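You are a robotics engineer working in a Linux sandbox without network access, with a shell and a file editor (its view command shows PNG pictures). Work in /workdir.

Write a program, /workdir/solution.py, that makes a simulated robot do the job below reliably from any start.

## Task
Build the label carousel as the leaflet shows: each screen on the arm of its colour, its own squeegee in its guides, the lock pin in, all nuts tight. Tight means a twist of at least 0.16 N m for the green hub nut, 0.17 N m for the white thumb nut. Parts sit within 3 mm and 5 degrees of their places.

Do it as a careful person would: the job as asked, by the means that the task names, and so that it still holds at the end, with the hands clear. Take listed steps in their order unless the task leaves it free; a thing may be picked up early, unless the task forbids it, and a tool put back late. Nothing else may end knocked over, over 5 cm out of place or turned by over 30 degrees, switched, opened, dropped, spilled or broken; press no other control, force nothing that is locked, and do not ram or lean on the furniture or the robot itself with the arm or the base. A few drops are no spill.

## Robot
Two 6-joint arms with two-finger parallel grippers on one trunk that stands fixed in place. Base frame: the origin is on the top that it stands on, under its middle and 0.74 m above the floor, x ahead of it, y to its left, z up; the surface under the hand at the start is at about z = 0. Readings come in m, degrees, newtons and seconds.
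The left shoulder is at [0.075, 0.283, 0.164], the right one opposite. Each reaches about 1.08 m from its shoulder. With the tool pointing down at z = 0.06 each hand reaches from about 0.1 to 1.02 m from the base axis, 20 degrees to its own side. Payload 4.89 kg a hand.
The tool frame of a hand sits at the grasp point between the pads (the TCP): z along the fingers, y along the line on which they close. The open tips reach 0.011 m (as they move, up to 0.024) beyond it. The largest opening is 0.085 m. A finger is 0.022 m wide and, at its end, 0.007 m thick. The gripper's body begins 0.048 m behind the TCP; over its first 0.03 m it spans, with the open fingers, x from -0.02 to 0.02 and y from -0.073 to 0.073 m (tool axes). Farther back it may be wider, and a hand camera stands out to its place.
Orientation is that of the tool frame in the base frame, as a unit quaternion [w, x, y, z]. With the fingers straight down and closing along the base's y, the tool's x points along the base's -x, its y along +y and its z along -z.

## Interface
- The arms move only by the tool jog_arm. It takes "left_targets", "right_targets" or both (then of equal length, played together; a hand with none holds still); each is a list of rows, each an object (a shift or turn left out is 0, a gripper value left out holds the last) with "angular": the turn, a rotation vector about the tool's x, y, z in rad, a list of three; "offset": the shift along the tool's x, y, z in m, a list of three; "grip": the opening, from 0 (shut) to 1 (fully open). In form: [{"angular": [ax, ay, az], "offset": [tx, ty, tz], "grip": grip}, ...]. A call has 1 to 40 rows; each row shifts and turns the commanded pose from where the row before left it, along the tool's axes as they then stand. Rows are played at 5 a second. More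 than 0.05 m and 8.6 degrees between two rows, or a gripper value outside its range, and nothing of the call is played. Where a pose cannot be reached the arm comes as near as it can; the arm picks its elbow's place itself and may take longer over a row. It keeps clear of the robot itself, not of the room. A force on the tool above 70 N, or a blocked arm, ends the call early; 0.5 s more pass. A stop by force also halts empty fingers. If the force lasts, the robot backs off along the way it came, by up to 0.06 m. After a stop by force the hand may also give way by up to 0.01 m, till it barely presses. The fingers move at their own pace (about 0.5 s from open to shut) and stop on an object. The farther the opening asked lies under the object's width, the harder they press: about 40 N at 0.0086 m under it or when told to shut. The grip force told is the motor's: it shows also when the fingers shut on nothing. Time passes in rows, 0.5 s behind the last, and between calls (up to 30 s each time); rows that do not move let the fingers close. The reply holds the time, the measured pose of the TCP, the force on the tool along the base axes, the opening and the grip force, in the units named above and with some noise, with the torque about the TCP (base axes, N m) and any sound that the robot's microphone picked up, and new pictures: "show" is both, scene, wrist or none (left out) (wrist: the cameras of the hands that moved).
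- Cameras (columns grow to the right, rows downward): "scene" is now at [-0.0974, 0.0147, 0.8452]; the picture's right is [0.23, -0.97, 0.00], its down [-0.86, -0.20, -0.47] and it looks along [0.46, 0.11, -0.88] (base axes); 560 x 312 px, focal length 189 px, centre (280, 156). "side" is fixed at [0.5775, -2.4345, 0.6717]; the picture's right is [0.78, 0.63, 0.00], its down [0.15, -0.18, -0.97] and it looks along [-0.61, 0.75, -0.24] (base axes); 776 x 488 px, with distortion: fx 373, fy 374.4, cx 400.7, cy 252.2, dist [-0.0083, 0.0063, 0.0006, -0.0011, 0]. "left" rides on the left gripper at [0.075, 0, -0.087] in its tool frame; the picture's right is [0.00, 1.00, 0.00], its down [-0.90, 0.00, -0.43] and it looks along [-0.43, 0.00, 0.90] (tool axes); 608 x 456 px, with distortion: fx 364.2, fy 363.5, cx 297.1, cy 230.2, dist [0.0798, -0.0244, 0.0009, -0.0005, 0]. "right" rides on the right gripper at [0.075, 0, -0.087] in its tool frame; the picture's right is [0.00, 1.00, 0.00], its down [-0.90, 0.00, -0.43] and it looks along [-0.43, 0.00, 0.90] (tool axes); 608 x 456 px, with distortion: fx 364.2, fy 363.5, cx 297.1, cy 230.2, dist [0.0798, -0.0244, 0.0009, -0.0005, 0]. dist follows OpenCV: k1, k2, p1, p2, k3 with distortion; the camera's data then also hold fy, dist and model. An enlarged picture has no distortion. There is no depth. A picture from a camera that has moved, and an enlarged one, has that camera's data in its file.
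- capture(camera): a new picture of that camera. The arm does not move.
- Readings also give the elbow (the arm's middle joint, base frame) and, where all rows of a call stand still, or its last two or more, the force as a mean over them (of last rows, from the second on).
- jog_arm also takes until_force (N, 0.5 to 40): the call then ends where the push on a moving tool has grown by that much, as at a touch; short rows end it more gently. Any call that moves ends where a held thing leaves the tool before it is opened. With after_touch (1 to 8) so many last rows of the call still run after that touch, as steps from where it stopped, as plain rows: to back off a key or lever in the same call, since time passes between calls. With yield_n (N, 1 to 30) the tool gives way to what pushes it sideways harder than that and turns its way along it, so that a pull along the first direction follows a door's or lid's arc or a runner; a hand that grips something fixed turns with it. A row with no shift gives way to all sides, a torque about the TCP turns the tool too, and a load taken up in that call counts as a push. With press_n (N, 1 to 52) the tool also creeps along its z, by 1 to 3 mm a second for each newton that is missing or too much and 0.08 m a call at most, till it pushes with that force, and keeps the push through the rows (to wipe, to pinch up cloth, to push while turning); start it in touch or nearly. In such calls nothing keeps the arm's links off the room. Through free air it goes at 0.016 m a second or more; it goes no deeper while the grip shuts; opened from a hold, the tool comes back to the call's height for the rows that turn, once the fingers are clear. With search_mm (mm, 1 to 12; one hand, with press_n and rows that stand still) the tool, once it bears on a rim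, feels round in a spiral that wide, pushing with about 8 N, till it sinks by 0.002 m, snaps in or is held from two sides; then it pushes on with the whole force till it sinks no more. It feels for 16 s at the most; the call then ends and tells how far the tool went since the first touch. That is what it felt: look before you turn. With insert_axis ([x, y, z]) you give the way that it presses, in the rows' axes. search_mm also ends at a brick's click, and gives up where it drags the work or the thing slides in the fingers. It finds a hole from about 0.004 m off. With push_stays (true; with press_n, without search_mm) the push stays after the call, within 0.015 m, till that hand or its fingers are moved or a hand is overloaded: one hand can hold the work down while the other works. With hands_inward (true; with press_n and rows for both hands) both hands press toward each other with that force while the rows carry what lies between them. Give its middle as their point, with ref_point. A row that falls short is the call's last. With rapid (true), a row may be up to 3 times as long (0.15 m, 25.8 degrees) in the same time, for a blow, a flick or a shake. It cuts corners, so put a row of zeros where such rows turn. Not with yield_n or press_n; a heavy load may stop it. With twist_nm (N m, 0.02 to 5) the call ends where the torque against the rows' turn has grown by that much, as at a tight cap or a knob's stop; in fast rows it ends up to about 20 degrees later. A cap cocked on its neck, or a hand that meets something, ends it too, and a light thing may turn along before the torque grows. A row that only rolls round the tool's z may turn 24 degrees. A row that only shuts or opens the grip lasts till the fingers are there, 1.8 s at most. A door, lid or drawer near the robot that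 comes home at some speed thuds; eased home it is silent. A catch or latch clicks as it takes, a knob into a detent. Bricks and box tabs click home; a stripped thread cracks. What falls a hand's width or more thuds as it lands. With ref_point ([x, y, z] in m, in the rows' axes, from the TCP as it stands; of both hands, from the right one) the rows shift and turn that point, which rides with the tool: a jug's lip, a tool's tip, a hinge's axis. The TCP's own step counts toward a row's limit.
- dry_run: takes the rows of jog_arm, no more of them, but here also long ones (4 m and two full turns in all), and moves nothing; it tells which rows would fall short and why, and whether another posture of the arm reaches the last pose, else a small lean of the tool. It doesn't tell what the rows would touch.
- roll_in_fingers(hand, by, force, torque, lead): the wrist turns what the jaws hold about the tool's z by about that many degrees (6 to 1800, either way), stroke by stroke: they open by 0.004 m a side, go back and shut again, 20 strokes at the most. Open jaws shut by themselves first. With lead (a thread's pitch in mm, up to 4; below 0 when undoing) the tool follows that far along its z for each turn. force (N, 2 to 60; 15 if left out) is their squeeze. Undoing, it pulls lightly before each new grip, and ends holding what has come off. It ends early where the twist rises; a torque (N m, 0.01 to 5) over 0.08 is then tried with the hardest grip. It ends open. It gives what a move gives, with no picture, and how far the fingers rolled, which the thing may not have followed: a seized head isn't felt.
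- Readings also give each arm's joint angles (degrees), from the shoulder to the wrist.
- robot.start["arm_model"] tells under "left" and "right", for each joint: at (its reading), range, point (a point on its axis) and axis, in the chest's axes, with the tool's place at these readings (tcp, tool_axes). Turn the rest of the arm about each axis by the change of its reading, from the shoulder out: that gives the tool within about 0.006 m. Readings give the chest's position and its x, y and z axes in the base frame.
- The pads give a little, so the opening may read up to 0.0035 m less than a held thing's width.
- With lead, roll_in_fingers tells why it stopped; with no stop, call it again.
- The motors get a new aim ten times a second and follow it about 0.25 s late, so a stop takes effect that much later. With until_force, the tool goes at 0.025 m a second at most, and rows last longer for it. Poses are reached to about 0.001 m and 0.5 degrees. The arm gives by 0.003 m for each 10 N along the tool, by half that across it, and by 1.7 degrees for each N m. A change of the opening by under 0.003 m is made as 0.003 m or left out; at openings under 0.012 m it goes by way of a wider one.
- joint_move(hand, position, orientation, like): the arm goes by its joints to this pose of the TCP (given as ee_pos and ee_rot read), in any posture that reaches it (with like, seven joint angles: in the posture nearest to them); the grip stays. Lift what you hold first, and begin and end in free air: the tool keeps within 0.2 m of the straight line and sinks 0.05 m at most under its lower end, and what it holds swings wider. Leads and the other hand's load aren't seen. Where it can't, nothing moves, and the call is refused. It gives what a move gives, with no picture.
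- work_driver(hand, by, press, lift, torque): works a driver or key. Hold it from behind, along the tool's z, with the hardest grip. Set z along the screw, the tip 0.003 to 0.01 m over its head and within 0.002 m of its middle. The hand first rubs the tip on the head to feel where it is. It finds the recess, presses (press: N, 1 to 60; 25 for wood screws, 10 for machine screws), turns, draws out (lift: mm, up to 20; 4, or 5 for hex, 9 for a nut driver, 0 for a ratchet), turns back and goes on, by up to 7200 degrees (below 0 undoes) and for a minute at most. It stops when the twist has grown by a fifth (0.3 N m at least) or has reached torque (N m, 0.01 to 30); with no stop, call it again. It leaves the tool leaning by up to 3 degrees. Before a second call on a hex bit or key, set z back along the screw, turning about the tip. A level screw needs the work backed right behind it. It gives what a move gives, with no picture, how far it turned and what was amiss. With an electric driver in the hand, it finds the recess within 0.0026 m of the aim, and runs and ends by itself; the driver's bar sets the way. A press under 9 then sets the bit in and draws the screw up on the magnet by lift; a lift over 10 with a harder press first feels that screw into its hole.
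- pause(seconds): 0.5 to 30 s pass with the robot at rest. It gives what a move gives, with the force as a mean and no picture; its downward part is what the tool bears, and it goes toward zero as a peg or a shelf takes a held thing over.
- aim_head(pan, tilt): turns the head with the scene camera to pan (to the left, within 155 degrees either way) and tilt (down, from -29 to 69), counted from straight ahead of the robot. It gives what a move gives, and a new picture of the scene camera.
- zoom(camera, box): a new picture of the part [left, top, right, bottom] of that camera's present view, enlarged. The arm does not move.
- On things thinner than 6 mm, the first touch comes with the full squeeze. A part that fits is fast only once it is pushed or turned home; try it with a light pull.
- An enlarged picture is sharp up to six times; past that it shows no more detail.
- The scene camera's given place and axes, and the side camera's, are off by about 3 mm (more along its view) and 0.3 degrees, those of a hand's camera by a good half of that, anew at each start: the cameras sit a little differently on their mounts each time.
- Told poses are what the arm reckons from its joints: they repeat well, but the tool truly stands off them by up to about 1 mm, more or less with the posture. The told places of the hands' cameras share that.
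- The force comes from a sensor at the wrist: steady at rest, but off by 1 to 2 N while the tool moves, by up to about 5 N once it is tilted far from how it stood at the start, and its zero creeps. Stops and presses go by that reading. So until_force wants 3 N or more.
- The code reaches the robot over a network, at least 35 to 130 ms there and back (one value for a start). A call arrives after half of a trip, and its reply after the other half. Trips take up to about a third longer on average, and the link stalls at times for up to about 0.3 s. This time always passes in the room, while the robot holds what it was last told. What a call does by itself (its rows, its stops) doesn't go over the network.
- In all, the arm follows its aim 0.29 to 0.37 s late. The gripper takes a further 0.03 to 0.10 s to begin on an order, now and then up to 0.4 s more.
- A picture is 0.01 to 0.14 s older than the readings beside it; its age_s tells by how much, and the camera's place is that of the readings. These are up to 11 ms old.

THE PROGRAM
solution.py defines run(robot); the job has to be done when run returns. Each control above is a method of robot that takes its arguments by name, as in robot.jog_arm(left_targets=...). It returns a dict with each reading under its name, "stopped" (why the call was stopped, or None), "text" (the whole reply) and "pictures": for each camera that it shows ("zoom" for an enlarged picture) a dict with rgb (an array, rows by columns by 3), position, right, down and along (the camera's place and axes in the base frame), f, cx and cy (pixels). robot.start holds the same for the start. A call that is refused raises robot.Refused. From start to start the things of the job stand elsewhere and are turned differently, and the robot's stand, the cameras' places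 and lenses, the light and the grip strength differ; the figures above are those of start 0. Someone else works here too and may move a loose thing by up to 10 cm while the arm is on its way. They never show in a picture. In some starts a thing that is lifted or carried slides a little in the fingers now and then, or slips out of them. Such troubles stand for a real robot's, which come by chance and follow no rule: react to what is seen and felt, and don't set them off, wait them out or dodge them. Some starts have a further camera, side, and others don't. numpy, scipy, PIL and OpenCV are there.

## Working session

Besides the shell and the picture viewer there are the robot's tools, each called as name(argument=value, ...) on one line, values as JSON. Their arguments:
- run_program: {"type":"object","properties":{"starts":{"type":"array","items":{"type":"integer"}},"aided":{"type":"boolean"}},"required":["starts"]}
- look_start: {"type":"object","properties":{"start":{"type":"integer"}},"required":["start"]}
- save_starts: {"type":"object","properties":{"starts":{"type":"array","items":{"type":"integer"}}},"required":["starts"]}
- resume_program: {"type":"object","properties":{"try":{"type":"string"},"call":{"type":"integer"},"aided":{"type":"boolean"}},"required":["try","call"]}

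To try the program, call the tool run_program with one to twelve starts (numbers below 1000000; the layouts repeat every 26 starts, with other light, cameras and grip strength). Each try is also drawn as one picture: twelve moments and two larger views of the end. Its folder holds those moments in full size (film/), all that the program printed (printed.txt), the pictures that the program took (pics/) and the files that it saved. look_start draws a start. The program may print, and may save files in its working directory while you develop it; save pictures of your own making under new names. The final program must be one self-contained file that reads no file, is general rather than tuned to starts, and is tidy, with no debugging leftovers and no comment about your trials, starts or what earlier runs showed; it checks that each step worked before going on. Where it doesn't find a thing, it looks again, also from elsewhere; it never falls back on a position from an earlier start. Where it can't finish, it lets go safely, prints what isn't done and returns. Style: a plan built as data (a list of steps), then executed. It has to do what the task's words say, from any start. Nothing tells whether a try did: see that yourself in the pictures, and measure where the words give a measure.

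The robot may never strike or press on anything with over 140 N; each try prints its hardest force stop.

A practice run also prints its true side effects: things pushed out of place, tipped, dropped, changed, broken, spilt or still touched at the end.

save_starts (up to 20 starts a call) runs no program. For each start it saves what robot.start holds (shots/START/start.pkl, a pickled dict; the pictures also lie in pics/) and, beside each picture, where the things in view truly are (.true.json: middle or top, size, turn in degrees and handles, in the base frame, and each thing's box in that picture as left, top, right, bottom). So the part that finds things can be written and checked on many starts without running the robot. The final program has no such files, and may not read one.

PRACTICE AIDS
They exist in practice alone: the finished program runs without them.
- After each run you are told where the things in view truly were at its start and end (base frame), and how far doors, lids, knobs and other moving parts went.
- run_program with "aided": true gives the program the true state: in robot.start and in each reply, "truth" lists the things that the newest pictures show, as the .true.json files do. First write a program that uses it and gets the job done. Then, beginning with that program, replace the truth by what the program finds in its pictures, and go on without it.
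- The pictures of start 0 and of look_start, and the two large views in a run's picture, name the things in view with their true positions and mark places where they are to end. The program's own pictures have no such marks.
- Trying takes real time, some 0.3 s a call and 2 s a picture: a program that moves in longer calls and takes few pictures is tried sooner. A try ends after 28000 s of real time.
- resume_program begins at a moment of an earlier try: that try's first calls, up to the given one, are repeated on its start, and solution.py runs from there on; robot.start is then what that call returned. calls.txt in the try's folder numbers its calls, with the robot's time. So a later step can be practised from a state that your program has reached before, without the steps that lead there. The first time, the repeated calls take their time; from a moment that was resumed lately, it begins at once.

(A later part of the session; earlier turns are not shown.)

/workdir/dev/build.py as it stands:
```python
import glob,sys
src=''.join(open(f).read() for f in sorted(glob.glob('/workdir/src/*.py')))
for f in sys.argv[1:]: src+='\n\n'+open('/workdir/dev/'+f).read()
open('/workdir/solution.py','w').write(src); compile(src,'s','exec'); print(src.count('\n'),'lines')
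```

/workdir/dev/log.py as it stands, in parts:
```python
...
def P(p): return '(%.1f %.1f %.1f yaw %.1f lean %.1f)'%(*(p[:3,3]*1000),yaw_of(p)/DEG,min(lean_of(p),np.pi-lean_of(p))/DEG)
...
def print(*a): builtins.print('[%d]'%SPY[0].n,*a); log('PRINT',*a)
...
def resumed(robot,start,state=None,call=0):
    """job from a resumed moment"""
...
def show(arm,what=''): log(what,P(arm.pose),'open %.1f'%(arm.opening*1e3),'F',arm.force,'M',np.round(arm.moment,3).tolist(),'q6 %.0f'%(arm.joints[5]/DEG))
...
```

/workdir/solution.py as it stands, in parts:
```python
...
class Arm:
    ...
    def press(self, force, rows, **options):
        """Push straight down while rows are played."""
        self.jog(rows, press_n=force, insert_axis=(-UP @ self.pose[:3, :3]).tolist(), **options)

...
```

```bash
cd /workdir && cat dev/log.py dev/r1.py dev/o.py dev/ed.py; ls; ls -d */ | tail -20; cat dev/lg.sh
```

```text
import pickle,time,traceback,builtins
np.set_printoptions(precision=2,suppress=True,linewidth=220)
def P(p): return '(%.1f %.1f %.1f yaw %.1f lean %.1f)'%(*(p[:3,3]*1000),yaw_of(p)/DEG,min(lean_of(p),np.pi-lean_of(p))/DEG)
def six(p): return untwist(p)*[1e3,1e3,1e3,57.3,57.3,57.3]
class Spy:
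    """counts calls, keeps truth"""
    def __init__(s,robot): s._r=robot; s.start=robot.start; s.n=0; s.truth={}; s.Refused=robot.Refused; s.last=None; s.t=0
    def __getattr__(s,name):
        f=getattr(s._r,name)
        def g(**k):
            if s.n>1500 or s.t>3000: raise SystemExit('dev cap')
            r=f(**k); s.n+=1; s.last=r; s.t=r.get('t',s.t)
            for t in r.get('truth',[]) or []:
                if 'centre' in t: s.truth[t['name']]=t
            if name!='zoom':
                x=' | '.join(l for l in r['text'].splitlines() if not l.startswith(('left_','right_','chest','t:','head','Played','played','left joints allow','right joints allow')))
                if r.get('stopped') and 'as much as was asked' in r['stopped']: x='touch'
                if x: log('     >',name,{a:b for a,b in k.items() if 'targets' not in a and 'axis' not in a},x[:400])
            return r
        return g
SPY=[None]; LOOKS=[0]
def log(*a):
    with open('log.txt','a') as f: builtins.print('[%d t%.0f c%.0f]'%(SPY[0].n,SPY[0].t,time.process_time()),*a,file=f)
def print(*a): builtins.print('[%d]'%SPY[0].n,*a); log('PRINT',*a)
_look=Arm.look
def look(self,points=None):
    v=_look(self,points); v.n=SPY[0].n
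    p=dict(SPY[0].last['pictures']['zoom']); p['rgb']=cv2.imencode('.jpg',p['rgb'][...,::-1],[1,97,cv2.IMWRITE_JPEG_SAMPLING_FACTOR,cv2.IMWRITE_JPEG_SAMPLING_FACTOR_444])[1]
    pickle.dump(dict(p=p,mount=self.mount,tool=self.pose,opening=self.opening,side=self.side,truth=SPY[0].last.get('truth'),load=self.load and (self.load.name,self.load_pose)),open('v%03d.pkl'%v.n,'wb'))
    return v
Arm.look=look
def overlay(name,view,shape,pose,others=()):
    im=np.ascontiguousarray(view.rgb[...,::-1]); m=match_edges(view,shape,pose,MM,others)
    if m:
        for Q,w in zip(view.project(m.points)[0],inliers(m,max(0.8*MM,2*m.pixel))):
            cv2.circle(im,tuple(int(round(c*16)) for c in Q),16,(0,255,0) if w>0.4 else (0,0,255),-1,cv2.LINE_AA,4)
    cv2.imwrite('o%03d_%s.jpg'%(view.n,name.replace(' ','_')),im)
def note(self,what,*a):
    if what=='way':
        w=a[0]; log('WAY',w.part.name,w.arm.side,'cost %.2f'%w.cost,'pick',P(w.start@w.grasp.tool),'place',P(w.goal@w.grasp.tool))
    elif what=='held':
        f,arm,v=a; c=arm.pose@shift(z=0.015); log('  held score %.2f n %.0f'%(f.score,f.count),'change in tool',six(inverse(c)@f.pose@inverse(arm.pose@arm.load_pose)@c),'opening %.1f'%(arm.opening*1e3)); overlay('held',v,arm.load.shape,f.pose)
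    elif what=='host':
        f,host,vs=a; log('  host',host.name,'score %.2f n %.0f'%(f.score,f.count),P(f.pose),'change',six(inverse(host.pose)@f.pose),len(vs),'views')
        for v in vs: overlay('host',v,host.shape,f.pose,self.things(host))
    elif what=='lower':
        arm,home=a; log('  lower off',(arm.pose[:3,3]-home[:3,3])*1e3,'F',arm.force,'M',arm.moment,'open %.1f'%(arm.opening*1e3))
    elif what=='placed':
        f,part,v,tg=a; log('  placed',part.name,'score %.2f n %.0f'%(f.score,f.count),P(f.pose),'target',P(tg)); overlay('placed',v,part.shape,f.pose,self.things(part))
    elif what=='round':
        f,part,vs=a; log('  round',part.name,'score %.2f share %.2f'%(f.score,f.share),part.middle*1e3,part.pose[2,:3],'borne',self.borne(part,self.things()),[v.n for v in vs])
    elif what=='home': pickle.dump((a[0],[(x.load and self.parts.index(x.load),x.load_pose,x.grasp) for x in self.arms]),open('home.pkl','wb')); save_state(self,'home')
    else: log(what,*a)
Job.note=note
_conv=convincing
def convincing(view,shape,found,others=(),expected=False):
    ok=_conv(view,shape,found,others,expected); name=[k for k in KINDS if KINDS[k].shape is shape][0]
    log('  check',name,P(found.pose),'score %.2f n %.0f col %.2f'%(found.score,found.count,colour_error(view,shape,found.pose,others)),'OK' if ok else 'no')
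    overlay(name,view,shape,found.pose,others); return ok
_skew=Job.skew
def skew(self,s):
    a=_skew(self,s); log('SKEW',s.name,'%.2f'%(a/DEG)); return a
Job.skew=skew
_cal=calibrate
def calibrate(views,shape,pose):
    m,f=_cal(views,shape,pose); log('mount',six(m),'rack',P(f.pose),'score %.2f'%f.score,len(views)); return m,f
def save_state(job,tag):
    pickle.dump(dict(room=job.room,parts=[(p.name,p.pose,None,p.step and [s is p.step for s in PLAN].index(True)) for p in job.parts],mounts=[a.mount for a in job.arms],leaflets=job.leaflets),open('state_%s.pkl'%tag,'wb')); log('STATE',tag)
def load_state(job,f):
    s=pickle.load(open(f,'rb')); job.room=s['room']; job.leaflets=s.get('leaflets',[LEAFLET_STAND])
    job.parts=[Part(n,p,None if k is None else next(s for s in PLAN[k:] if s.part==n)) for n,p,r,k in s['parts']]
    for a,m in zip(job.arms,s['mounts']): a.mount=m
def resumed(robot,start,state=None,call=0):
    """job from a resumed moment"""
    s0=pickle.load(open('/workdir/shots/%d/start.pkl'%(start%26),'rb')); s=dict(robot.start)
    s['arm_model']=s0['arm_model']; s['pictures']=s0['pictures']; s.setdefault('chest position',s0['chest position'])
    robot=SPY[0]=Spy(robot); robot.start=s; robot.n=call
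    if 'left_ee_pos' not in s: s.update({k:v for k,v in robot.pause(seconds=0.5).items() if k!='pictures'})
    job=Job(robot,PLAN)
    if state: load_state(job,'/workdir/runs/'+state)
    return robot,job
def show(arm,what=''): log(what,P(arm.pose),'open %.1f'%(arm.opening*1e3),'F',arm.force,'M',np.round(arm.moment,3).tolist(),'q6 %.0f'%(arm.joints[5]/DEG))
def steps(job,first,last=99):
    try:
        for i,step in enumerate(PLAN):
            if first<=i<=last:
                save_state(job,i)
                if not job.attempt(step): print('FAILED',i,step.part); break
        save_state(job,'end')
    except Exception: print(traceback.format_exc())
def holding(job,run):
    home,loads=pickle.load(open('/workdir/runs/%s/home.pkl'%run,'rb'))
    for a,(k,p,w) in zip(job.arms,loads):
        if k is not None: a.load,a.load_pose,a.grasp=job.parts[k],p,w; return a,home
def run(robot):
    robot=SPY[0]=Spy(robot)
    job=Job(robot,PLAN); steps(job,0); job.attempt(LAST); log('END')
# offline helpers
exec(open('/workdir/dev/t6.py').read().rsplit("\nif __name__",1)[0])
def getjob(f):
    n=int(f.split('start')[1].split('/')[0]); job=Job(Fake(n%26),PLAN); load_state(job,'/workdir/runs/'+f); job.part('base').step=PLAN[1]; return job
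def sub(p,old,new):
    p='/workdir/'+(p if '/' in p else 'src/'+p+'.py'); s=open(p).read(); assert s.count(old)==1,(p,old[:70],s.count(old)); open(p,'w').write(s.replace(old,new))
def between(p,a,b,new):
    p='/workdir/'+(p if '/' in p else 'src/'+p+'.py'); s=open(p).read(); assert s.count(a)==1,(p,a,s.count(a)); i=s.index(a); j=len(s) if b is None else s.index(b,i); open(p,'w').write(s[:i]+new+s[j:])
dev
pics
runs
shots
solution.py
src
start0
dev/
pics/
runs/
shots/
src/
start0/
#!/bin/bash
# lg.sh run [from] [to]: compact log
grep -v "check.*no$\|joints allow a turn about the tool's z of: \[[-0-9., ]*\]$\|touch$\|mount \[" /workdir/runs/$1*/log.txt | awk -v a=${2:-0} -v b=${3:-99999} '{n=substr($1,2)+0; if(n>=a&&n<=b) print}' | cut -c1-${W:-210}
```

```bash
cd /workdir && cat src/40_hands.py src/60_ways.py; cat dev/t6.py | head -50
```

```text
# ---------------------------------------------------------------- driving an arm

STRIDE, SWING = 0.04, 7.5 * DEG  # the most that the tool moves and turns in a row


def line(start, goal, stride=STRIDE):
    """Poses, a row apart, on the straight way from start to goal."""
    way, rotation = goal[:3, 3] - start[:3, 3], untwist(inverse(start) @ goal)[3:]
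    count = int(max(norm(way) / stride, norm(rotation) / (SWING * min(1.0, stride / (10 * MM))))) + 1
    return [shift(*t * way) @ start @ twist(np.r_[0, 0, 0, t * rotation]) for t in np.arange(1, count + 1) / count]


class Arm:
    """One arm with its hand and its camera."""

    def __init__(self, robot, side):
        self.robot, self.side = robot, side
        self.chain = Chain(robot.start["arm_model"][side], robot.start["chest position"])
        self.blank = View(robot.start["pictures"][side])
        self.mount = None  # the camera's true pose in its told one, once that is measured
        self.load, self.load_pose = None, None  # the part in the hand, and its pose in the tool's frame
        self.grasp, self.offers = None, 0  # how the load was taken; how often it may still be brought to its seat
        self._read(robot.start)

    def _read(self, reply):
        w, x, y, z = reply[f"{self.side}_ee_rot"]
        self.pose = shift(*reply[f"{self.side}_ee_pos"])
        self.pose[:3, :3] = Rotation.from_quat([x, y, z, w]).as_matrix()
        self.joints = np.delete(reply[f"{self.side}_joint angles"], 2) * DEG
        self.opening = min(reply[f"{self.side}_opening"], FULL_OPENING)
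        self.force, self.moment = (np.array(reply[f"{self.side}_{name}"]) for name in ("ft_force", "moment"))
        return reply

    def jog(self, rows, **options):
        """Play rows; tell why they were stopped, if they were."""
        for first in range(0, len(rows), 40):
            reply = self._read(self.robot.jog_arm(**{f"{self.side}_targets": rows[first:first + 40]}, **options))
            if reply["stopped"]:
                return reply["stopped"]
        return None

    def rows(self, poses):
        steps = [untwist(inverse(a) @ b).tolist() for a, b in zip([self.pose, *poses], poses)]
        return [{"offset": step[:3], "angular": step[3:]} for step in steps]

    def follow(self, poses, **options):
        """Move through poses and come to rest."""
        return self.jog(self.rows(poses) + [{}, {}], **options)

    def accepts(self, poses):
        """Ask the robot whether it can follow poses, and remember where it cannot."""
        poses = poses[::-(len(poses) // 40 + 1)][::-1]
        try:
            text = self.robot.dry_run(**{f"{self.side}_targets": self.rows(poses)})["text"]
        except self.robot.Refused:  # too long a way to be asked about
            return True
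        short = re.search(r"fall short: row (\d+(, \d+)*)", text)
        if short:
            self.chain.refused += [*self.chain.solve([poses[int(row) - 1] for row in short[1].split(", ")[:6]])]
        return not short

    def reach(self, poses, **options):
        """Follow poses through free air, and make sure of having arrived."""
        stopped = self.follow(poses, **options)
        if not stopped and 3 * MM < norm(self.pose[:3, 3] - poses[-1][:3, 3]) < 20 * MM:  # it had been bearing a load
            stopped = self.follow(line(self.pose, poses[-1]))
        miss = untwist(inverse(self.pose) @ poses[-1])
        if stopped or norm(miss[:3]) > 6 * MM or norm(miss[3:]) > 3 * DEG:
            self.chain.refused += [] if stopped else [*self.chain.solve(poses[-1])]
            raise Trouble(f"the {self.side} arm did not get where it was sent ({stopped or 'out of reach'})")

    def glide(self, goal, stride=STRIDE):
        self.reach(line(self.pose, goal, stride))

    def settle(self, goal, stride=15 * MM):
        """Glide to a pose and make up for what is left over."""
        self.glide(goal, stride)
        if norm(self.pose[:3, 3] - goal[:3, 3]) > 0.45 * MM:
            self.glide(goal)

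    def feel(self, goal, stride, force):
        """Go toward a pose until something pushes back; tell whether it did."""
        if not self.accepts(line(self.pose, goal, 3 * stride)):
            self.offers = 0
            raise Trouble(f"the {self.side} arm would meet the robot")
        return self.follow(line(self.pose, goal, stride), until_force=force) is not None

    def press(self, force, rows, **options):
        """Push straight down while rows are played."""
        self.jog(rows, press_n=force, insert_axis=(-UP @ self.pose[:3, :3]).tolist(), **options)

    def grip(self, opening):
        self.jog([{"grip": float(np.clip(opening / FULL_OPENING, 0, 1))}])

    def rest(self, seconds=0.5):
        self._read(self.robot.pause(seconds=seconds))

    def spin(self, angle, pitch=0.0, **options):
        """Turn the hand about its axis, along a thread of the given pitch."""
        count = int(abs(angle) / (23 * DEG)) + 1
        row = {"angular": [0, 0, angle / count], "offset": [0, 0, pitch * angle / count / (2 * np.pi)]}
        return self.jog([row] * count + [{}], **options)

    def roll(self, angle, **options):
        return self._read(self.robot.roll_in_fingers(hand=self.side, by=angle, **options))

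    def sweep(self, postures):
        """Tool poses, a row apart, along straight moves of the joints; they pause at each corner."""
        poses = []
        for a, b in zip(postures, postures[1:]):
            tools = self.chain.forward(np.linspace(a, b, 400))[1]
            changes = np.diff(tools[:, :3], axis=0)
            shifts, turns = norm(changes[..., 3]), norm(norm(changes[..., :3]))
            progress = np.cumsum(np.maximum(shifts / STRIDE, turns / np.sqrt(2) / SWING))
            marks = np.linspace(0, progress[-1], int(progress[-1]) + 2)[1:-1]
            poses += [*tools[np.searchsorted(progress, marks)], tools[-1], tools[-1]]
        return poses

    def foresee(self, pose):
        """A view without a picture, as the camera would have it with the tool at this pose."""
        view = copy(self.blank)
        view.pose, view.blockers = pose @ CAMERA, [(finger_shape(self.opening), pose)]
        if self.load:
            view.blockers.append((self.load.shape, pose @ self.load_pose))
        return view

    def look(self, points=None):
        """A picture from the hand's camera: all of it, or enlarged round the given points."""
        size = self.blank.size
        low, high = np.zeros(2), size
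        if points is not None:
            pixels = self.foresee(self.pose).project(points)[0]
            low, high = np.clip(pixels.min(0) - 12, 0, size), np.clip(pixels.max(0) + 12, 0, size)
            span = size * max(((high - low) / size).max(), 1 / 5)
            low = np.clip((low + high - span) / 2, 0, size - span)
            high = low + span
        reply = self.robot.zoom(camera=self.side, box=[int(edge) for edge in (*low, *high)])
        view = View(reply["pictures"]["zoom"], np.eye(4) if self.mount is None else self.mount)
        view.blockers = [(finger_shape(self.opening), self.pose)]
        return view


# ---------------------------------------------------------------- choosing how to take and set down a part

ABOVE = 0.07  # the hand comes straight down on a part from this height, and leaves the same way
GAP = 4 * MM  # between an opened finger and the part

# The tool's pose in the part's frame, the width, the dislike, and whether the hand comes along its fingers.
Grasp = namedtuple("Grasp", "tool width cost slant", defaults=(0.0, False))
Way = namedtuple("Way", "cost arm part grasp start goal")  # start and goal are poses of the part


def turns(symmetry):
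    """The turns about z that leave a thing looking the same."""
    count = symmetry or 24
    return [turn("z", 2 * np.pi * k / count) for k in range(count)]


def grasps(shape, rest):
    """The ways to put the pads on a resting part.  They close level, and the hand may lean across that."""
    for grip in rest.grips:
        width = grip.width * MM
        headings = [grip.heading, grip.heading + 180] if rest.symmetry == 1 or rest.then else [grip.heading]
        for heading, lean in itertools.product(headings, sorted({*grip.leans, *(-lean for lean in grip.leans)})):
            side = 11 * MM if lean >= 0 else -11 * MM  # the lower corner of the tips
            corner = flat(grip.x * MM, grip.y * MM, heading * DEG, grip.floor * MM) @ shift(side * (1 - abs(lean) / 45))
            tool = (inverse(rest.pose) @ corner @ POINTING_DOWN @ turn("y", lean * DEG)
                    @ shift(side, 0, -tip_reach(width)))
            balls = hand_balls(width + 2 * GAP)
            if (shape.distance(apply(tool, balls[:, :3])) > balls[:, 3] + balls[:, 4]).all():
                yield Grasp(tool, width, grip.cost)


def sets_down(grasp, rest):
    """Whether the hand stays over the bench with the part in a rest."""
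    balls = hand_balls(grasp.width + 2 * GAP)
    return (apply(rest.pose @ grasp.tool, balls[:, :3])[:, 2] > balls[:, 3] + balls[:, 4]).all()


def alike(pose, rest):
    """The poses in which a resting part looks as it does in the given one."""
    return [pose @ inverse(rest.pose) @ spin @ rest.pose for spin in turns(rest.symmetry)]


def backed(tool, distance, slant):
    """The tool drawn back from a pose: straight up or, at a slant, along its fingers."""
    return tool @ shift(z=-distance) if slant else raised(tool, distance)


def sidestep(part):
    """The level shift that brings a part out from under the rim of the robot's foot, where it cannot be lifted."""
    nearest = min((part.skin[:, None, :2] - FEET).reshape(-1, 2), key=norm)
    return shift(*unit(nearest) * max(0.0, FOOT_RADIUS + 2 * MM - norm(nearest)))


def cheapest(ways):
    return min(ways, key=lambda way: way.cost, default=None)


class Planner(Scene):
    """Chooses the arm and the grasp for a part, and a place to lay it down in between."""

    def costs(self, arm, tools, opening, obstacles, slant):
        """How awkward it is to come down to each tool pose; infinite where the hand cannot."""
        costs = np.full(len(tools), np.inf)
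        tops = backed(tools, ABOVE, slant)
        free = self.space(arm, obstacles + [(TABLE, np.eye(4))], opening).clear_lines(tools, tops, 4)
        if free.any():
            postures, space = arm.chain.solve(tools[free]), self.space(arm, [], opening)
            room = np.minimum(space.clearance(postures), space.clearance(arm.chain.solve(tops[free])))
            margin = arm.chain.margin(postures)
            lean = np.arccos(np.clip(-tools[free, 2, 2], -1, 1))
            costs[free] = (np.clip(1 - room / 0.03, 0, 1) ** 2 + 0.5 * np.clip(1 - margin / (25 * DEG), 0, 1) ** 2
                           + (lean / (50 * DEG)) ** 2 + 0.03 * postures[:, 5] ** 2)
        return costs + self.whims(len(costs))

    def table(self, arm, options, poses, obstacles, slant=False):
        """Costs for each grasp (rows) of a part at each pose (columns)."""
        costs = np.full((len(options), len(poses)), np.inf)
        for width in {grasp.width for grasp in options}:
            rows = [row for row, grasp in enumerate(options) if grasp.width == width]
            tools = np.array([pose @ options[row].tool for row in rows for pose in poses])
            costs[rows] = self.costs(arm, tools, width + 2 * GAP, obstacles, slant).reshape(len(rows), -1)
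        return costs

    def usable(self, options, poses, obstacles, slant=False):
        """Each arm and grasp that works at one of the poses, with its cost and the best of those poses."""
        return [(costs.min() + grasp.cost, arm, grasp._replace(slant=slant), poses[costs.argmin()])
                for arm in self.arms for grasp, costs in zip(options, self.table(arm, options, poses, obstacles, slant))
                if np.isfinite(costs.min())]

    def takings(self, part, obstacles):
        """The ways to take a part from where it lies among obstacles; the plainest kind that there is."""
        options, poses = list(grasps(part.shape, part.rest)), alike(part.pose, part.rest)
        aside = sidestep(part)
        points = apply(aside, part.skin)
        if aside[:2, 3].any() and distances(obstacles, points).min() < MM:
            return []
        rises = distances(obstacles, points + np.arange(0.03, 0.13, 0.01)[:, None, None] * UP).min() > 3 * MM
        usual = [grasp for grasp in options if grasp.cost < SPARE]
        leaning = [grasp for grasp in options if (part.pose @ grasp.tool)[2, 2] > -0.9]
        for kind, slant in [(usual, False), (options, False)] * int(rises) + [(leaning, True)]:
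            ways = [(cost, arm, grasp, pose) for cost, arm, grasp, pose in self.usable(kind, poses, obstacles, slant)
                    if not aside[:2, 3].any() or self.table(arm, [grasp], [aside @ pose], obstacles, slant) < np.inf]
            if ways:
                return ways
        return []

    def onward(self, begun, poses, obstacles):
        """The costs (rows) of going on with each usable arm and grasp to each pose (columns)."""
        costs = np.full((len(begun), len(poses)), np.inf)
        for arm in self.arms:
            rows = [row for row, entry in enumerate(begun) if entry[1] is arm]
            costs[rows] = self.table(arm, [begun[row][2] for row in rows], poses, obstacles)
        return costs + np.array([entry[0] for entry in begun]).reshape(-1, 1)

    def direct(self, part, goals, suits):
        """The best way to take a part and bring it to one of the goals, with a grasp that suits."""
        begun = [entry for entry in self.takings(part, self.things(part)) if suits(entry[2])]
        return cheapest(Way(costs.min() + 0.2 * self.parked(arm), arm, part, grasp, start, goals[costs.argmin()])
                        for (_, arm, grasp, start), costs in zip(begun, self.onward(begun, goals, self.things(part)))
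                        if np.isfinite(costs.min()))

    def spots(self, shape, rest, obstacles):
        """Places on the mat, the roomiest first, each with the poses in which a part lies free there."""
        heights = np.array([[0, 0, 0], [0, 0, 0.03], [0, 0, 0.06]])[:, None]
        obstacles, points = obstacles + self.surroundings(), self.bench(0.04, MAT)
        room = np.minimum(distances(obstacles, points + heights).min(0), shape.radius + 0.05)
        centred = shift(*-apply(rest.pose, shape.middle) * [1, 1, 0]) @ rest.pose
        outline = apply(centred, shape.skin(16 * MM))
        for x, y, _ in points[np.argsort(0.1 * norm(points[:, :2] - [0.35, 0.05]) - room)]:
            frames = [flat(x, y) @ spin for spin in turns(0 if rest.symmetry else 1)[::2]]
            poses = [frame @ centred for frame in frames
                     if distances(obstacles, apply(frame, outline) + heights).min() > 15 * MM]
            if poses:
                yield poses

    def detour(self, part, rest, goals, suits, ghosts):
        """The best way to lay a part down in a rest, clear of the ghosts, where it can be taken toward the goals."""
        now, ways = self.things(part), []
        begun = sorted((entry for entry in self.takings(part, now) if sets_down(entry[2], rest)),
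                       key=lambda entry: entry[0])[:12]
        options = [grasp for grasp in grasps(part.shape, rest)
                   if (sets_down(grasp, rest.then) if rest.then else suits(grasp))]
        if rest.then:
            ending = [(0.0, arm, grasp) for arm in self.arms for grasp in options]
        else:
            ending = self.usable(options, goals, now)
        for count, poses in enumerate(self.spots(part.shape, rest, now + ghosts) if begun and ending else []):
            spun = [same for pose in poses for same in alike(pose, rest)[::1 if rest.symmetry else 2]]
            onward = self.onward(ending, spun, now + ghosts).min(0).reshape(len(poses), -1).min(1)
            costs = self.onward(begun, spun, now) + np.repeat(onward, len(spun) // len(poses))
            row, column = np.unravel_index(costs.argmin(), costs.shape)
            if np.isfinite(costs[row, column]):
                ways.append(Way(costs[row, column], begun[row][1], part, *begun[row][2:], spun[column]))
            if len(ways) >= 5 or count >= 60:
                break
        return cheapest(ways)

    def drawings(self, part, distance):
        """The ways to draw a part by a distance, under the shut fingers' tips, to where it can be gripped."""
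        others = self.things(part)
        top = shift(*apply(part.pose, part.shape.centres[0])[:2], part.skin[:, 2].max())
        tips = [Grasp(POINTING_DOWN @ turn("y", lean * DEG) @ shift(lean / 4 * MM, 0, -tip_reach(0)), 0)
                for lean in (0, 20, -20, 40, -40)]
        begun = self.usable(tips, [top @ spin for spin in turns(0)], others, slant=True)
        for motion in (shift(*distance * spin[:3, 0]) for spin in turns(12) if begun):
            track = part.skin + np.linspace(0.25, 1, 4)[:, None, None] * motion[:3, 3]
            free = distances(others + self.surroundings(), track).min() > MM
            after = [entry[0] for entry in self.takings(Part(part.name, motion @ part.pose), others)] if free else []
            for cost, arm, grasp, pose in begun:
                if after and self.table(arm, [grasp], [motion @ pose], others, slant=True) < np.inf:
                    yield Way(cost + min(after) + 1 / len(after), arm, part, grasp, pose, motion @ pose)


# offline dry planning over saved survey states (layout numbers): simulates the whole plan without a robot
exec(open('/workdir/dev/map.py').read().split("if __name__=='__main__':\n    ims")[0])
def short(n): return ''.join(x[:3] for x in n.split()).replace('thunut','tn').replace('squ','Q').replace('scr','S')
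def dry(job,first=2):
    out=[]
    def fake_aside(part,goals,suits,ghosts):
        w=next(filter(None,(job.detour(part,r,goals,suits,ghosts) for r in (part.rest.then,part.rest) if r)),None)
        if w is None: raise Trouble(part.name+' cannot be reached')
        out.append('<%s %s%.1f%s>'%(short(part.name),w.arm.side[0],w.cost,('/' if w.grasp.slant else '')+(' side%.0f'%(1e3*norm(sidestep(part)[:2,3])) if sidestep(part)[:2,3].any() else ''))); part.pose=w.goal
    job.set_aside=fake_aside; job.search=lambda s:None; job.check_seat=lambda s:None
    W=[]
    job.take=lambda w:W.append(w)
    def fake_seize(w): out.append('DRAG'+w.arm.side[0]+str(six(inverse(w.part.pose@shift(0.061))@w.goal@shift(0.061)).round()[[0,1,5]])); w.part.pose=w.goal; w.arm.load_pose=np.eye(4)
    job.seize=fake_seize; job.let_go=lambda a:None; job.remeasure=lambda a,p:0
    for a in job.arms: a.feel=lambda *a:None
    try: job.set_up(PLAN[1]); out.append('h%.2f l%.0f'%(job.hardship(job.part('base').pose),job.leeway(job.part('base').pose)*1e3))
    except Trouble as t: out.append('FAIL site %s'%t); return out
    for step in PLAN[first:]:
        if step.skill is Job.straighten:
            s=job.part(step.host); nut=next(p for p in job.mounted() if p.step.host==step.host)
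            try: a,g,t=job.choose(s,wall_grasps(s),[raised(s.pose,2*MM)@shift(x) for x in (-0.01,0,0.012)]); b=job.choose(nut,list(filter(upright_grasp,grasps(nut.shape,nut.rest))),alike(level(nut.pose),nut.rest))[0]; out.append('s'+a.side[0]+b.side[0])
            except Trouble as t: out.append('NOSTRAIGHT %s'%t)
        if not any(p.name==step.part for p in job.loose()): continue
        try: job.fetch(step); w=W[-1]
        except Trouble as t: out.append('FAIL %s: %s'%(step.part,t)); break
        if sidestep(w.part)[:2,3].any(): out.append('side%.0f'%(1e3*norm(sidestep(w.part)[:2,3])))
        if w.cost>1.2 or ('squee' in step.part and w.grasp.width<0.02): out.append('%s:%s%.1f'%(short(step.part),w.arm.side[0],w.cost))
        w.part.pose=job.target(step); w.part.step=step
        for a in job.arms: a.joints=PARKING[a.side]+(0.3 if a is w.arm else 0)
    else:
        base=job.part('base').pose
        ab=[level(base)@turn("z",h*DEG)@aimed([0.23*d,0,0.08],d,0,20*DEG) for d in (0.45,0.35) for h in (45,-45,135,-135,0,90,-90,180)]
        out.append('v'+'/'.join(str(int((job.space(a,job.things()+[job.clutter],0.07).clearance(a.chain.solve(ab),BERTH)>0).sum())) for a in job.arms))
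    return out
def culprit(job,arm,tool,opening,obst):
    q=arm.chain.solve(tool)
    if not np.isfinite(q).all(): return 'noIK'
    if arm.chain.margin(q)[0]<0: return 'range'
    out=[]
    for sh,po in job.surroundings()+obst+[(TABLE,np.eye(4))]:
        sp=job.space(arm,[],opening); sp.obstacles=Space(arm.chain,sp.hand,[(sh,po)],sp.other_arm).obstacles; sp.other_arm=(sp.other_arm[0]+5,sp.other_arm[1])
        c=sp._clearance(q,0)[0]; sp.obstacles=[]
        if c<=0 and c<sp._clearance(q,0)[0]: out.append('%s%.0f'%(([short(k) for k in KINDS if KINDS[k].shape is sh]+[k[:4] for k in ('WALLS','LEAFLET','TABLE') if globals()[k] is sh]+['ROBO']*(sh in ROBOT_FRAME)+['fix'])[0],c*1e3))
    sp=job.space(arm,[],opening); sp.obstacles=[]; c=sp._clearance(q,0)[0]
    if c<=0: out.append('arms%.0f'%(c*1e3))
    return '+'.join(out) or 'ok'
def why(job,part,poses=None):
    for arm in job.arms:
        r=Counter(culprit(job,arm,p@g.tool,g.width+2*GAP,job.things(part))+'/'+culprit(job,arm,raised(p@g.tool,ABOVE),g.width+2*GAP,job.things(part)) for g in grasps(part.shape,part.rest) for p in (poses or alike(part.pose,part.rest))[::3 if not part.rest.symmetry else 1])
        print('  ',arm.side,dict(sorted(r.items(),key=lambda kv:len(kv[0]))[:24]))
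```

```bash
cd /workdir && dev/lg.sh 043_start156 105 290; sed -n 185,216p runs/043_start156/calls.txt | cut -c1-200
```

```text
[105 t181 c44]      > dry_run {} every row is in reach
[106 t183 c44]   lower off [ 0.13 -0.45  0.02] F [0.  0.2 0.9] M [ 0.   -0.01  0.02] open 55.9
[109 t186 c44]   placed platen score 0.87 n 237 (272.3 260.0 46.3 yaw -0.3 lean 0.7) target (272.4 260.2 46.0 yaw 179.6 lean 0.0)
[109 t186 c44] STATE 4
[109 t186 c45] WAY rotor left cost 0.55 pick (399.2 496.1 35.3 yaw -112.7 lean 12.0) place (399.5 257.2 89.2 yaw -112.9 lean 12.0)
[111 t188 c45]      > dry_run {} every row is in reach
[113 t192 c45]   check rotor (400.0 498.0 0.0 yaw 179.8 lean 0.0) score 0.83 n 569 col 0.40 OK
[115 t195 c46]      > dry_run {} every row is in reach
[120 t202 c46]      > dry_run {} every row is in reach
[124 t207 c46]   held score 0.86 n 436 change in tool [ 0.02 -0.32 -0.07  0.04 -0.13  0.02] opening 22.1
[124 t207 c46]   host base score 0.82 n 229 (400.1 260.0 -0.3 yaw 179.8 lean 0.1) change [ 0.29 -0.75 -0.28  0.    0.05  0.16] 2 views
[127 t210 c46]      > dry_run {} every row is in reach
[128 t214 c46]   lower off [0.22 0.41 0.08] F [ 0.   0.1 -1.4] M [-0.04  0.01  0.02] open 22.1
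[131 t217 c47]   placed rotor score 0.83 n 552 (400.1 260.2 53.9 yaw 179.4 lean 0.1) target (400.1 260.1 54.0 yaw 179.8 lean 0.0)
[131 t217 c47] STATE 5
[131 t217 c47] WAY collar left cost 0.01 pick (620.8 -37.2 25.2 yaw 120.0 lean 0.0) place (400.1 260.2 99.2 yaw 179.4 lean 0.0)
[134 t221 c47]      > dry_run {} every row is in reach
[136 t226 c48]   check collar (621.3 -36.2 0.1 yaw -60.0 lean 0.0) score 0.98 n 142 col 0.19 OK
[138 t228 c48]      > dry_run {} every row is in reach
[144 t236 c48]      > dry_run {} every row is in reach
[146 t240 c48]   held score 0.89 n 90 change in tool [ 0.58 -0.81 -0.17  0.09 -0.33 -0.02] opening 24.0
[146 t240 c48]   host rotor score 0.90 n 350 (400.0 260.1 54.3 yaw 179.4 lean 0.1) change [ 0.05  0.09  0.34 -0.1   0.01  0.03] 1 views
[149 t243 c48]      > dry_run {} every row is in reach
[150 t246 c48]   lower off [0.34 0.29 0.13] F [0.1 0.1 1.1] M [ 0.   -0.06  0.  ] open 24.0
[153 t250 c48]   placed collar score 0.97 n 132 (400.5 260.4 74.2 yaw -0.4 lean 0.1) target (400.0 260.1 74.0 yaw 179.4 lean 0.0)
[153 t250 c48] STATE 6
[153 t250 c50] WAY lock pin left cost 2.44 pick (562.8 248.9 25.7 yaw 116.6 lean 0.0) place (301.4 -24.2 25.7 yaw 150.0 lean 0.0)
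[155 t252 c50]      > dry_run {} every row is in reach
[157 t256 c50]   check lock pin (557.2 260.4 7.0 yaw -63.5 lean 90.0) score 0.85 n 118 col 0.71 OK
[159 t258 c50]      > dry_run {} every row is in reach
[165 t266 c50]      > dry_run {} every row is in reach
[167 t270 c50]   held score 0.85 n 83 change in tool [-0.27 -0.31  0.41  0.03  0.3  -0.36] opening 13.7
[170 t273 c50]      > dry_run {} every row is in reach
[174 t279 c50]   check lock pin (290.7 -18.8 7.0 yaw -30.4 lean 90.0) score 0.88 n 123 col 0.60 OK
[174 t279 c50] WAY lock pin left cost 1.77 pick (309.0 -29.8 26.4 yaw 149.2 lean 45.0) place (360.4 221.3 89.3 yaw -135.6 lean 45.0)
[176 t280 c51]      > dry_run {} every row is in reach
[178 t284 c52]   check lock pin (290.4 -19.2 7.0 yaw 148.8 lean 90.0) score 0.78 n 99 col 0.60 OK
[180 t287 c52]      > dry_run {} every row is in reach
[185 t294 c52]      > dry_run {} every row is in reach
[187 t300 c53]   held score 0.73 n 56 change in tool [-0.29  0.48  0.12 -0.31  0.4   0.81] opening 13.7
[187 t300 c53]   host rotor score 0.82 n 474 (400.1 260.4 54.2 yaw 179.5 lean 0.1) change [-0.09 -0.29 -0.1  -0.03 -0.03  0.05] 1 views
[190 t304 c53]      > dry_run {} every row is in reach
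[191 t305 c53]   lower off [ 0.72 -0.37 16.81] F [0.3 0.6 0.9] M [-0.12  0.09 -0.08] open 13.7
[193 t306 c53]      > dry_run {} every row is in reach
[194 t308 c53]   lower off [ 0.72 -0.57 12.61] F [-1.5  2.9  8.7] M [ 0.01  0.02 -0.06] open 13.7
[196 t309 c53]      > dry_run {} every row is in reach
[197 t310 c53]   lower off [ 1.62 -0.97 12.21] F [1.7 1.  0.3] M [-0.19  0.01 -0.15] open 13.7
[199 t311 c53]      > dry_run {} every row is in reach
[200 t313 c53]   lower off [ 2.02 -0.77  7.11] F [ 0.5 -0.3  8.6] M [-0.11 -0.03 -0.15] open 13.7
[205 t319 c54]      > dry_run {} every row is in reach
[207 t323 c54]      > dry_run {} every row is in reach
[209 t327 c54]   lower off [ 0.79 -0.31  5.16] F [-1.3  0.1 15.8] M [ 0.03  0.07 -0.02] open 0.0
[210 t329 c54]      > jog_arm {'press_n': 30} heard: snap
[210 t329 c54]   lower off [ 1.19 -0.31 -0.94] F [-4.2  1.1 28.8] M [-0.05  0.17 -0.05] open 0.0
[214 t333 c54]   placed lock pin score 0.85 n 78 (376.7 234.1 62.5 yaw -135.5 lean 1.3) target (374.5 235.0 62.0 yaw 179.8 lean 0.0)
[214 t333 c54] STATE 7
[214 t333 c54] WAY hub nut right cost 0.20 pick (140.4 128.5 27.5 yaw -90.0 lean 0.0) place (400.1 260.4 110.0 yaw -120.2 lean 0.0)
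[215 t333 c54]      > dry_run {} every row is in reach
[219 t343 c54]      > dry_run {} every row is in reach
[221 t349 c55]   check hub nut (139.8 128.1 0.0 yaw 90.0 lean 0.0) score 0.94 n 161 col 0.67 OK
[223 t351 c55]      > dry_run {} every row is in reach
[229 t359 c55]      > dry_run {} every row is in reach
[233 t365 c55]   held score 0.91 n 144 change in tool [ 0.04  0.4  -0.3   0.03  0.34  0.05] opening 32.4
[233 t365 c55]   host rotor score 0.84 n 675 (401.9 260.2 54.4 yaw 179.5 lean 1.8) change [-1.81  0.18  0.14 -1.23  1.31 -0.3 ] 2 views
[236 t368 c56]      > dry_run {} every row is in reach
[237 t370 c56]   lower off [0.59 0.05 7.42] F [0.  0.  1.5] M [0.03 0.   0.03] open 31.9
[238 t372 c56] spin 170.0 None [-0.21 -0.26  0.04] [-2.9 -2.1  1. ]
[243 t384 c56] spin 330.0 None [-0.02  0.05  0.05] [ 0.9 -2.6  0.8]
[248 t396 c56] spin 330.0 None [0.02 0.1  0.02] [ 0.3 -0.1  0. ]
[253 t408 c56] spin 330.0 None [-0.07  0.05  0.02] [ 4.1 -0.2 -0.2]
[258 t420 c56] spin 330.0 None [0.03 0.08 0.01] [ 1.2 -3.3  2.2]
[263 t433 c56] spin 330.0 None [-0.03  0.05  0.03] [ 0.6 -2.7  3.3]
[268 t443 c56] spin 58.97058092726471 None [ 0.13 -0.11  0.02] [0.  0.3 3.1]
[272 t475 c56]      > roll_in_fingers {'hand': 'right', 'by': 720, 'lead': 1.25, 'torque': 0.24} fingers rolled: 249.0 | strokes: 4 | stopped: the twist at the wrist rose to the torque asked for
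[274 t477 c56]   placed hub nut score 0.93 n 159 (402.1 260.0 82.6 yaw 179.5 lean 0.6) target (401.6 259.9 82.5 yaw 179.5 lean 0.0)
[274 t477 c56] STATE 8
[274 t477 c56] WAY yellow screen right cost 0.05 pick (521.7 164.5 26.9 yaw -87.2 lean 0.0) place (338.6 260.5 88.8 yaw 179.5 lean 0.0)
[276 t479 c56]      > dry_run {} every row is in reach
[278 t483 c57]   check yellow screen (518.2 228.2 0.1 yaw -87.3 lean 0.1) score 0.97 n 370 col 0.53 OK
[280 t485 c57]      > dry_run {} every row is in reach
[286 t494 c57]      > dry_run {} every row is in reach
[290 t500 c57]   held score 0.96 n 314 change in tool [ 0.05  0.33  0.05 -0.03 -0.09 -0.17] opening 24.0
[290 t500 c57]   host rotor score 0.83 n 351 (402.7 259.6 54.6 yaw 179.3 lean 1.3) change [-1.05  0.35  0.62 -1.06  0.72 -0.15] 2 views
185 294.5 s dry_run
186 300.0 s jog_arm
187 300.1 s zoom
188 302.3 s jog_arm
189 303.6 s jog_arm
190 303.7 s dry_run
191 305.1 s jog_arm
192 306.4 s jog_arm
193 306.5 s dry_run
194 307.8 s jog_arm
195 309.1 s jog_arm
196 309.2 s dry_run
197 310.1 s jog_arm
198 311.4 s jog_arm
199 311.4 s dry_run
200 313.1 s jog_arm
201 314.7 s jog_arm
202 316.6 s jog_arm
203 317.9 s jog_arm
204 319.0 s jog_arm
205 319.1 s dry_run
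206 323.4 s jog_arm
207 323.5 s dry_run
208 325.4 s jog_arm
209 327.4 s jog_arm
210 329.2 s jog_arm
211 330.7 s jog_arm
212 332.0 s jog_arm
213 333.1 s jog_arm
214 333.2 s zoom
215 334.1 s dry_run
216 340.2 s jog_arm
```

```bash
cd /workdir && cat > dev/x.py <<'E'
def tr(robot,cam,names=('platen','base','rotor','pin')):
    r=robot.capture(camera=cam)
    for t in r.get('truth',[]):
        if any(n in t['name'] for n in names): builtins.print('   ',{k:v for k,v in t.items() if k in ('name','centre','top','turn','tilt','yaw','turn_deg')})
def run(robot):
    robot,job=resumed(robot,156,'043_start156/state_7.pkl',208)
    a=job.arms[1]; show(a)
    tr(robot,'scene'); tr(robot,'left')
    for f in (15,30):
        a.press(f,[{}]*6); print(f,P(a.pose),a.force,robot.last['text'][-60:]); tr(robot,'scene'); tr(robot,'left')
E
python dev/build.py log.py x.py && python -c "import ast;ast.parse(open('solution.py').read())" && echo ok
```

```text
2632 lines
ok
```

resume_program(try="043_start156", call=208, aided=true)

```text
start 156: the program ran to its end; ended at 330 s after 8 calls; force stops 0; side effects: ca lock is still touched; picture: runs/044_start156/film.png
truly, at the start (base frame, m): carousel base middle [0.339, 0.26, 0.047], turned -90.0 degrees; white platen middle [0.379, 0.152, 0.006], turned -81.0 degrees; four-armed rotor middle [0.4, 0.498, 0.017], turned -90.0 degrees; white collar middle [0.621, -0.036, 0.004], turned 137.0 degrees; yellow screen middle [0.523, 0.124, 0.014], turned 3.0 degrees; small yellow squeegee middle [0.517, -0.019, 0.033], turned -90.0 degrees; red screen middle [0.27, 0.367, 0.014], turned 90.0 degrees; small red squeegee middle [0.449, -0.019, 0.033], turned -90.0 degrees; blue screen middle [0.528, 0.404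, 0.014], turned 179.0 degrees; small blue squeegee middle [0.551, -0.019, 0.033], turned -90.0 degrees; black screen middle [0.275, 0.117, 0.014], turned 0.0 degrees; small black squeegee middle [0.483, -0.019, 0.033], turned -90.0 degrees; orange lock pin middle [0.556, 0.262, 0.007], turned 24.0 degrees; white thumb nut middle [0.54, -0.114, 0.008], turned 53.0 degrees; white thumb nut middle [0.438, 0.06, 0.008], turned -123.0 degrees; carousel leaflet middle [0.692, 0.26, 0.133], turned -90.0 degrees
truly, at the end (base frame, m): carousel base middle [0.341, 0.26, 0.047], turned -90.0 degrees; white platen middle [0.277, 0.26, 0.062], turned -90.0 degrees; four-armed rotor middle [0.402, 0.26, 0.071], turned -90.0 degrees; white collar middle [0.402, 0.26, 0.078], turned -158.0 degrees; yellow screen middle [0.523, 0.124, 0.014], turned 3.0 degrees; small yellow squeegee middle [0.517, -0.019, 0.033], turned -90.0 degrees; red screen middle [0.27, 0.367, 0.014], turned 90.0 degrees; small red squeegee middle [0.449, -0.019, 0.033], turned -90.0 degrees; blue screen middle [0.528, 0.404, 0.014], turned 179.0 degrees; small blue squeegee middle [0.551, -0.019, 0.033], turned -90.0 degrees; black screen middle [0.275, 0.117, 0.014], turned 0.0 degrees; small black squeegee middle [0.483, -0.019, 0.033], turned -90.0 degrees; orange lock pin middle [0.377, 0.234, 0.06], turned -145.0 degrees; white thumb nut middle [0.54, -0.114, 0.008], turned 53.0 degrees; white thumb nut middle [0.438, 0.06, 0.008], turned -123.0 degrees; carousel leaflet middle [0.692, 0.26, 0.133], turned -90.0 degrees
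truly, parts that move: light switch rocker turns from -7 (shut) to 7 (open) degrees: 7 at the start, 7 to 7 on the way, 7 at the end
    {'name': 'carousel base', 'centre': [0.341, 0.26, 0.047], 'yaw': -90.0, 'tilt': 0}
    {'name': 'white platen', 'centre': [0.277, 0.26, 0.062], 'yaw': -90.0, 'tilt': 0}
    {'name': 'four-armed rotor', 'centre': [0.402, 0.26, 0.071], 'yaw': -90.0, 'tilt': 0}
    {'name': 'orange lock pin', 'centre': [0.377, 0.234, 0.067], 'yaw': -145.0, 'tilt': 1}
    {'name': 'carousel base', 'centre': [0.341, 0.26, 0.047], 'yaw': -90.0, 'tilt': 0}
    {'name': 'white platen', 'centre': [0.277, 0.26, 0.062], 'yaw': -90.0, 'tilt': 0}
    {'name': 'four-armed rotor', 'centre': [0.402, 0.26, 0.071], 'yaw': -90.0, 'tilt': 0}
    {'name': 'orange lock pin', 'centre': [0.377, 0.234, 0.067], 'yaw': -145.0, 'tilt': 1}
[211] 15 (375.7 234.7 108.2 yaw 164.4 lean 0.5) [-1.3 -0.1 15.8] , 0.0, 0.0002], [0.0, 1.0, 0.0001], [-0.0002, -0.0001, 1.0]]
    {'name': 'carousel base', 'centre': [0.341, 0.26, 0.047], 'yaw': -90.0, 'tilt': 0}
    {'name': 'white platen', 'centre': [0.277, 0.26, 0.062], 'yaw': -90.0, 'tilt': 0}
    {'name': 'four-armed rotor', 'centre': [0.402, 0.26, 0.071], 'yaw': -90.0, 'tilt': 0}
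    {'name': 'orange lock pin', 'centre': [0.377, 0.234, 0.066], 'yaw': -145.0, 'tilt': 0}
    {'name': 'carousel base', 'centre': [0.341, 0.26, 0.047], 'yaw': -90.0, 'tilt': 0}
    {'name': 'white platen', 'centre': [0.277, 0.26, 0.062], 'yaw': -90.0, 'tilt': 0}
    {'name': 'four-armed rotor', 'centre': [0.402, 0.26, 0.071], 'yaw': -90.0, 'tilt': 0}
    {'name': 'orange lock pin', 'centre': [0.377, 0.234, 0.066], 'yaw': -145.0, 'tilt': 0}
[214] 30 (376.0 234.3 102.0 yaw 164.4 lean 0.5) [-3.6  0.7 27.3] 3], [0.0, 1.0, 0.0002], [-0.0003, -0.0002, 1.0]]
heard: snap
    {'name': 'carousel base', 'centre': [0.341, 0.26, 0.047], 'yaw': -90.0, 'tilt': 0}
    {'name': 'white platen', 'centre': [0.277, 0.26, 0.062], 'yaw': -90.0, 'tilt': 0}
    {'name': 'four-armed rotor', 'centre': [0.402, 0.26, 0.071], 'yaw': -90.0, 'tilt': 2}
    {'name': 'orange lock pin', 'centre': [0.377, 0.234, 0.06], 'yaw': -145.0, 'tilt': 0}
    {'name': 'carousel base', 'centre': [0.341, 0.26, 0.047], 'yaw': -90.0, 'tilt': 0}
    {'name': 'white platen', 'centre': [0.277, 0.26, 0.062], 'yaw': -90.0, 'tilt': 0}
    {'name': 'four-armed rotor', 'centre': [0.402, 0.26, 0.071], 'yaw': -90.0, 'tilt': 2}
    {'name': 'orange lock pin', 'centre': [0.377, 0.234, 0.06], 'yaw': -145.0, 'tilt': 0}
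```

```bash
cd /workdir && cat > dev/x.py <<'E'
def tr(robot,cam,names=('platen','base','rotor','pin')):
    r=robot.capture(camera=cam)
    for t in r.get('truth',[]):
        if any(n in t['name'] for n in names): builtins.print('   ',{k:v for k,v in t.items() if k in ('name','centre','top','turn','tilt','yaw','turn_deg')})
def run(robot):
    tr(robot,'scene'); robot.capture(camera='left')
    try: robot.capture(camera='side')
    except Exception as e: builtins.print(e)
E
python dev/build.py log.py x.py && python -c "import ast;ast.parse(open('solution.py').read())" && echo ok; ls runs/043_start156 | grep "^o1[0-9][0-9]\|^o2[0-3]"
```

```text
2630 lines
ok
o101_host.jpg
o103_held.jpg
o103_host.jpg
o109_placed.jpg
o113_rotor.jpg
o122_host.jpg
o124_held.jpg
o124_host.jpg
o131_placed.jpg
o136_collar.jpg
o146_held.jpg
o146_host.jpg
o153_placed.jpg
o157_lock_pin.jpg
o167_held.jpg
o174_lock_pin.jpg
o178_lock_pin.jpg
o187_held.jpg
o187_host.jpg
o214_placed.jpg
o221_hub_nut.jpg
o231_host.jpg
o233_held.jpg
o233_host.jpg
```

resume_program(try="043_start156", call=200, aided=true)

```text
start 156: the program ran to its end; ended at 313 s after 3 calls; force stops 0; side effects: ca lock is still touched; picture: runs/045_start156/film.png
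truly, at the start (base frame, m): carousel base middle [0.339, 0.26, 0.047], turned -90.0 degrees; white platen middle [0.379, 0.152, 0.006], turned -81.0 degrees; four-armed rotor middle [0.4, 0.498, 0.017], turned -90.0 degrees; white collar middle [0.621, -0.036, 0.004], turned 137.0 degrees; yellow screen middle [0.523, 0.124, 0.014], turned 3.0 degrees; small yellow squeegee middle [0.517, -0.019, 0.033], turned -90.0 degrees; red screen middle [0.27, 0.367, 0.014], turned 90.0 degrees; small red squeegee middle [0.449, -0.019, 0.033], turned -90.0 degrees; blue screen middle [0.528, 0.404, 0.014], turned 179.0 degrees; small blue squeegee middle [0.551, -0.019, 0.033], turned -90.0 degrees; black screen middle [0.275, 0.117, 0.014], turned 0.0 degrees; small black squeegee middle [0.483, -0.019, 0.033], turned -90.0 degrees; orange lock pin middle [0.556, 0.262, 0.007], turned 24.0 degrees; white thumb nut middle [0.54, -0.114, 0.008], turned 53.0 degrees; white thumb nut middle [0.438, 0.06, 0.008], turned -123.0 degrees; carousel leaflet middle [0.692, 0.26, 0.133], turned -90.0 degrees
truly, at the end (base frame, m): carousel base middle [0.341, 0.26, 0.047], turned -90.0 degrees; white platen middle [0.277, 0.26, 0.062], turned -90.0 degrees; four-armed rotor middle [0.402, 0.26, 0.071], turned -90.0 degrees; yellow screen middle [0.523, 0.124, 0.014], turned 3.0 degrees; small yellow squeegee middle [0.517, -0.019, 0.033], turned -90.0 degrees; red screen middle [0.27, 0.367, 0.014], turned 90.0 degrees; blue screen middle [0.528, 0.404, 0.014], turned 179.0 degrees; small blue squeegee middle [0.551, -0.019, 0.033], turned -90.0 degrees; black screen middle [0.275, 0.117, 0.014], turned 0.0 degrees; small black squeegee middle [0.483, -0.019, 0.033], turned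 -90.0 degrees; orange lock pin middle [0.376, 0.234, 0.068], turned -145.0 degrees; white thumb nut middle [0.54, -0.114, 0.008], turned 53.0 degrees; carousel leaflet middle [0.692, 0.26, 0.133], turned -90.0 degrees; exposure tube middle [0.415, -0.09, 0.02], turned -90.0 degrees; exposure tube middle [0.415, -0.128, 0.02], turned -90.0 degrees; exposure tube middle [0.415, -0.166, 0.02], turned -90.0 degrees
truly, parts that move: light switch rocker turns from -7 (shut) to 7 (open) degrees: 7 at the start, 7 to 7 on the way, 7 at the end
    {'name': 'carousel base', 'centre': [0.341, 0.26, 0.047], 'yaw': -90.0, 'tilt': 0}
    {'name': 'white platen', 'centre': [0.277, 0.26, 0.062], 'yaw': -90.0, 'tilt': 0}
    {'name': 'four-armed rotor', 'centre': [0.402, 0.26, 0.071], 'yaw': -90.0, 'tilt': 0}
    {'name': 'orange lock pin', 'centre': [0.376, 0.234, 0.068], 'yaw': -145.0, 'tilt': 2}
```

```bash
cd /workdir && cat dev/mont.py; cd runs/043_start156; python /workdir/dev/mont.py /tmp/m.png o122_host.jpg o131_placed.jpg o146_host.jpg o187_host.jpg o231_host.jpg o233_host.jpg
```

```text
import sys,cv2,numpy as np
# mont.py out cols width files...
out,cols,w=sys.argv[1],int(sys.argv[2]),int(sys.argv[3]); ims=[]
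for f in sys.argv[4:]:
    i=cv2.imread(f); i=cv2.resize(i,(w,w*3//4),interpolation=cv2.INTER_AREA if i.shape[1]>w else cv2.INTER_CUBIC); cv2.putText(i,f.split('/')[-1][:-4],(3,14),0,0.45,(255,0,255),1); ims.append(i)
while len(ims)%cols: ims.append(ims[0]*0)
cv2.imwrite(out,np.vstack([np.hstack(ims[i:i+cols]) for i in range(0,len(ims),cols)]))Traceback (most recent call last):
  File "/workdir/dev/mont.py", line 3, in <module>
    out,cols,w=sys.argv[1],int(sys.argv[2]),int(sys.argv[3]); ims=[]
                           ~~~^^^^^^^^^^^^^
ValueError: invalid literal for int() with base 10: 'o122_host.jpg'
```

```bash
cd /workdir/runs/043_start156; ls ../045*/pics; python /workdir/dev/mont.py /tmp/m.png 3 520 o131_placed.jpg o187_host.jpg o231_host.jpg ../045*/pics/*left.png ../045*/pics/*scene.png
```

```text
233_scene.json
233_scene.png
234_left.json
234_left.png
235_side.json
235_side.png
```

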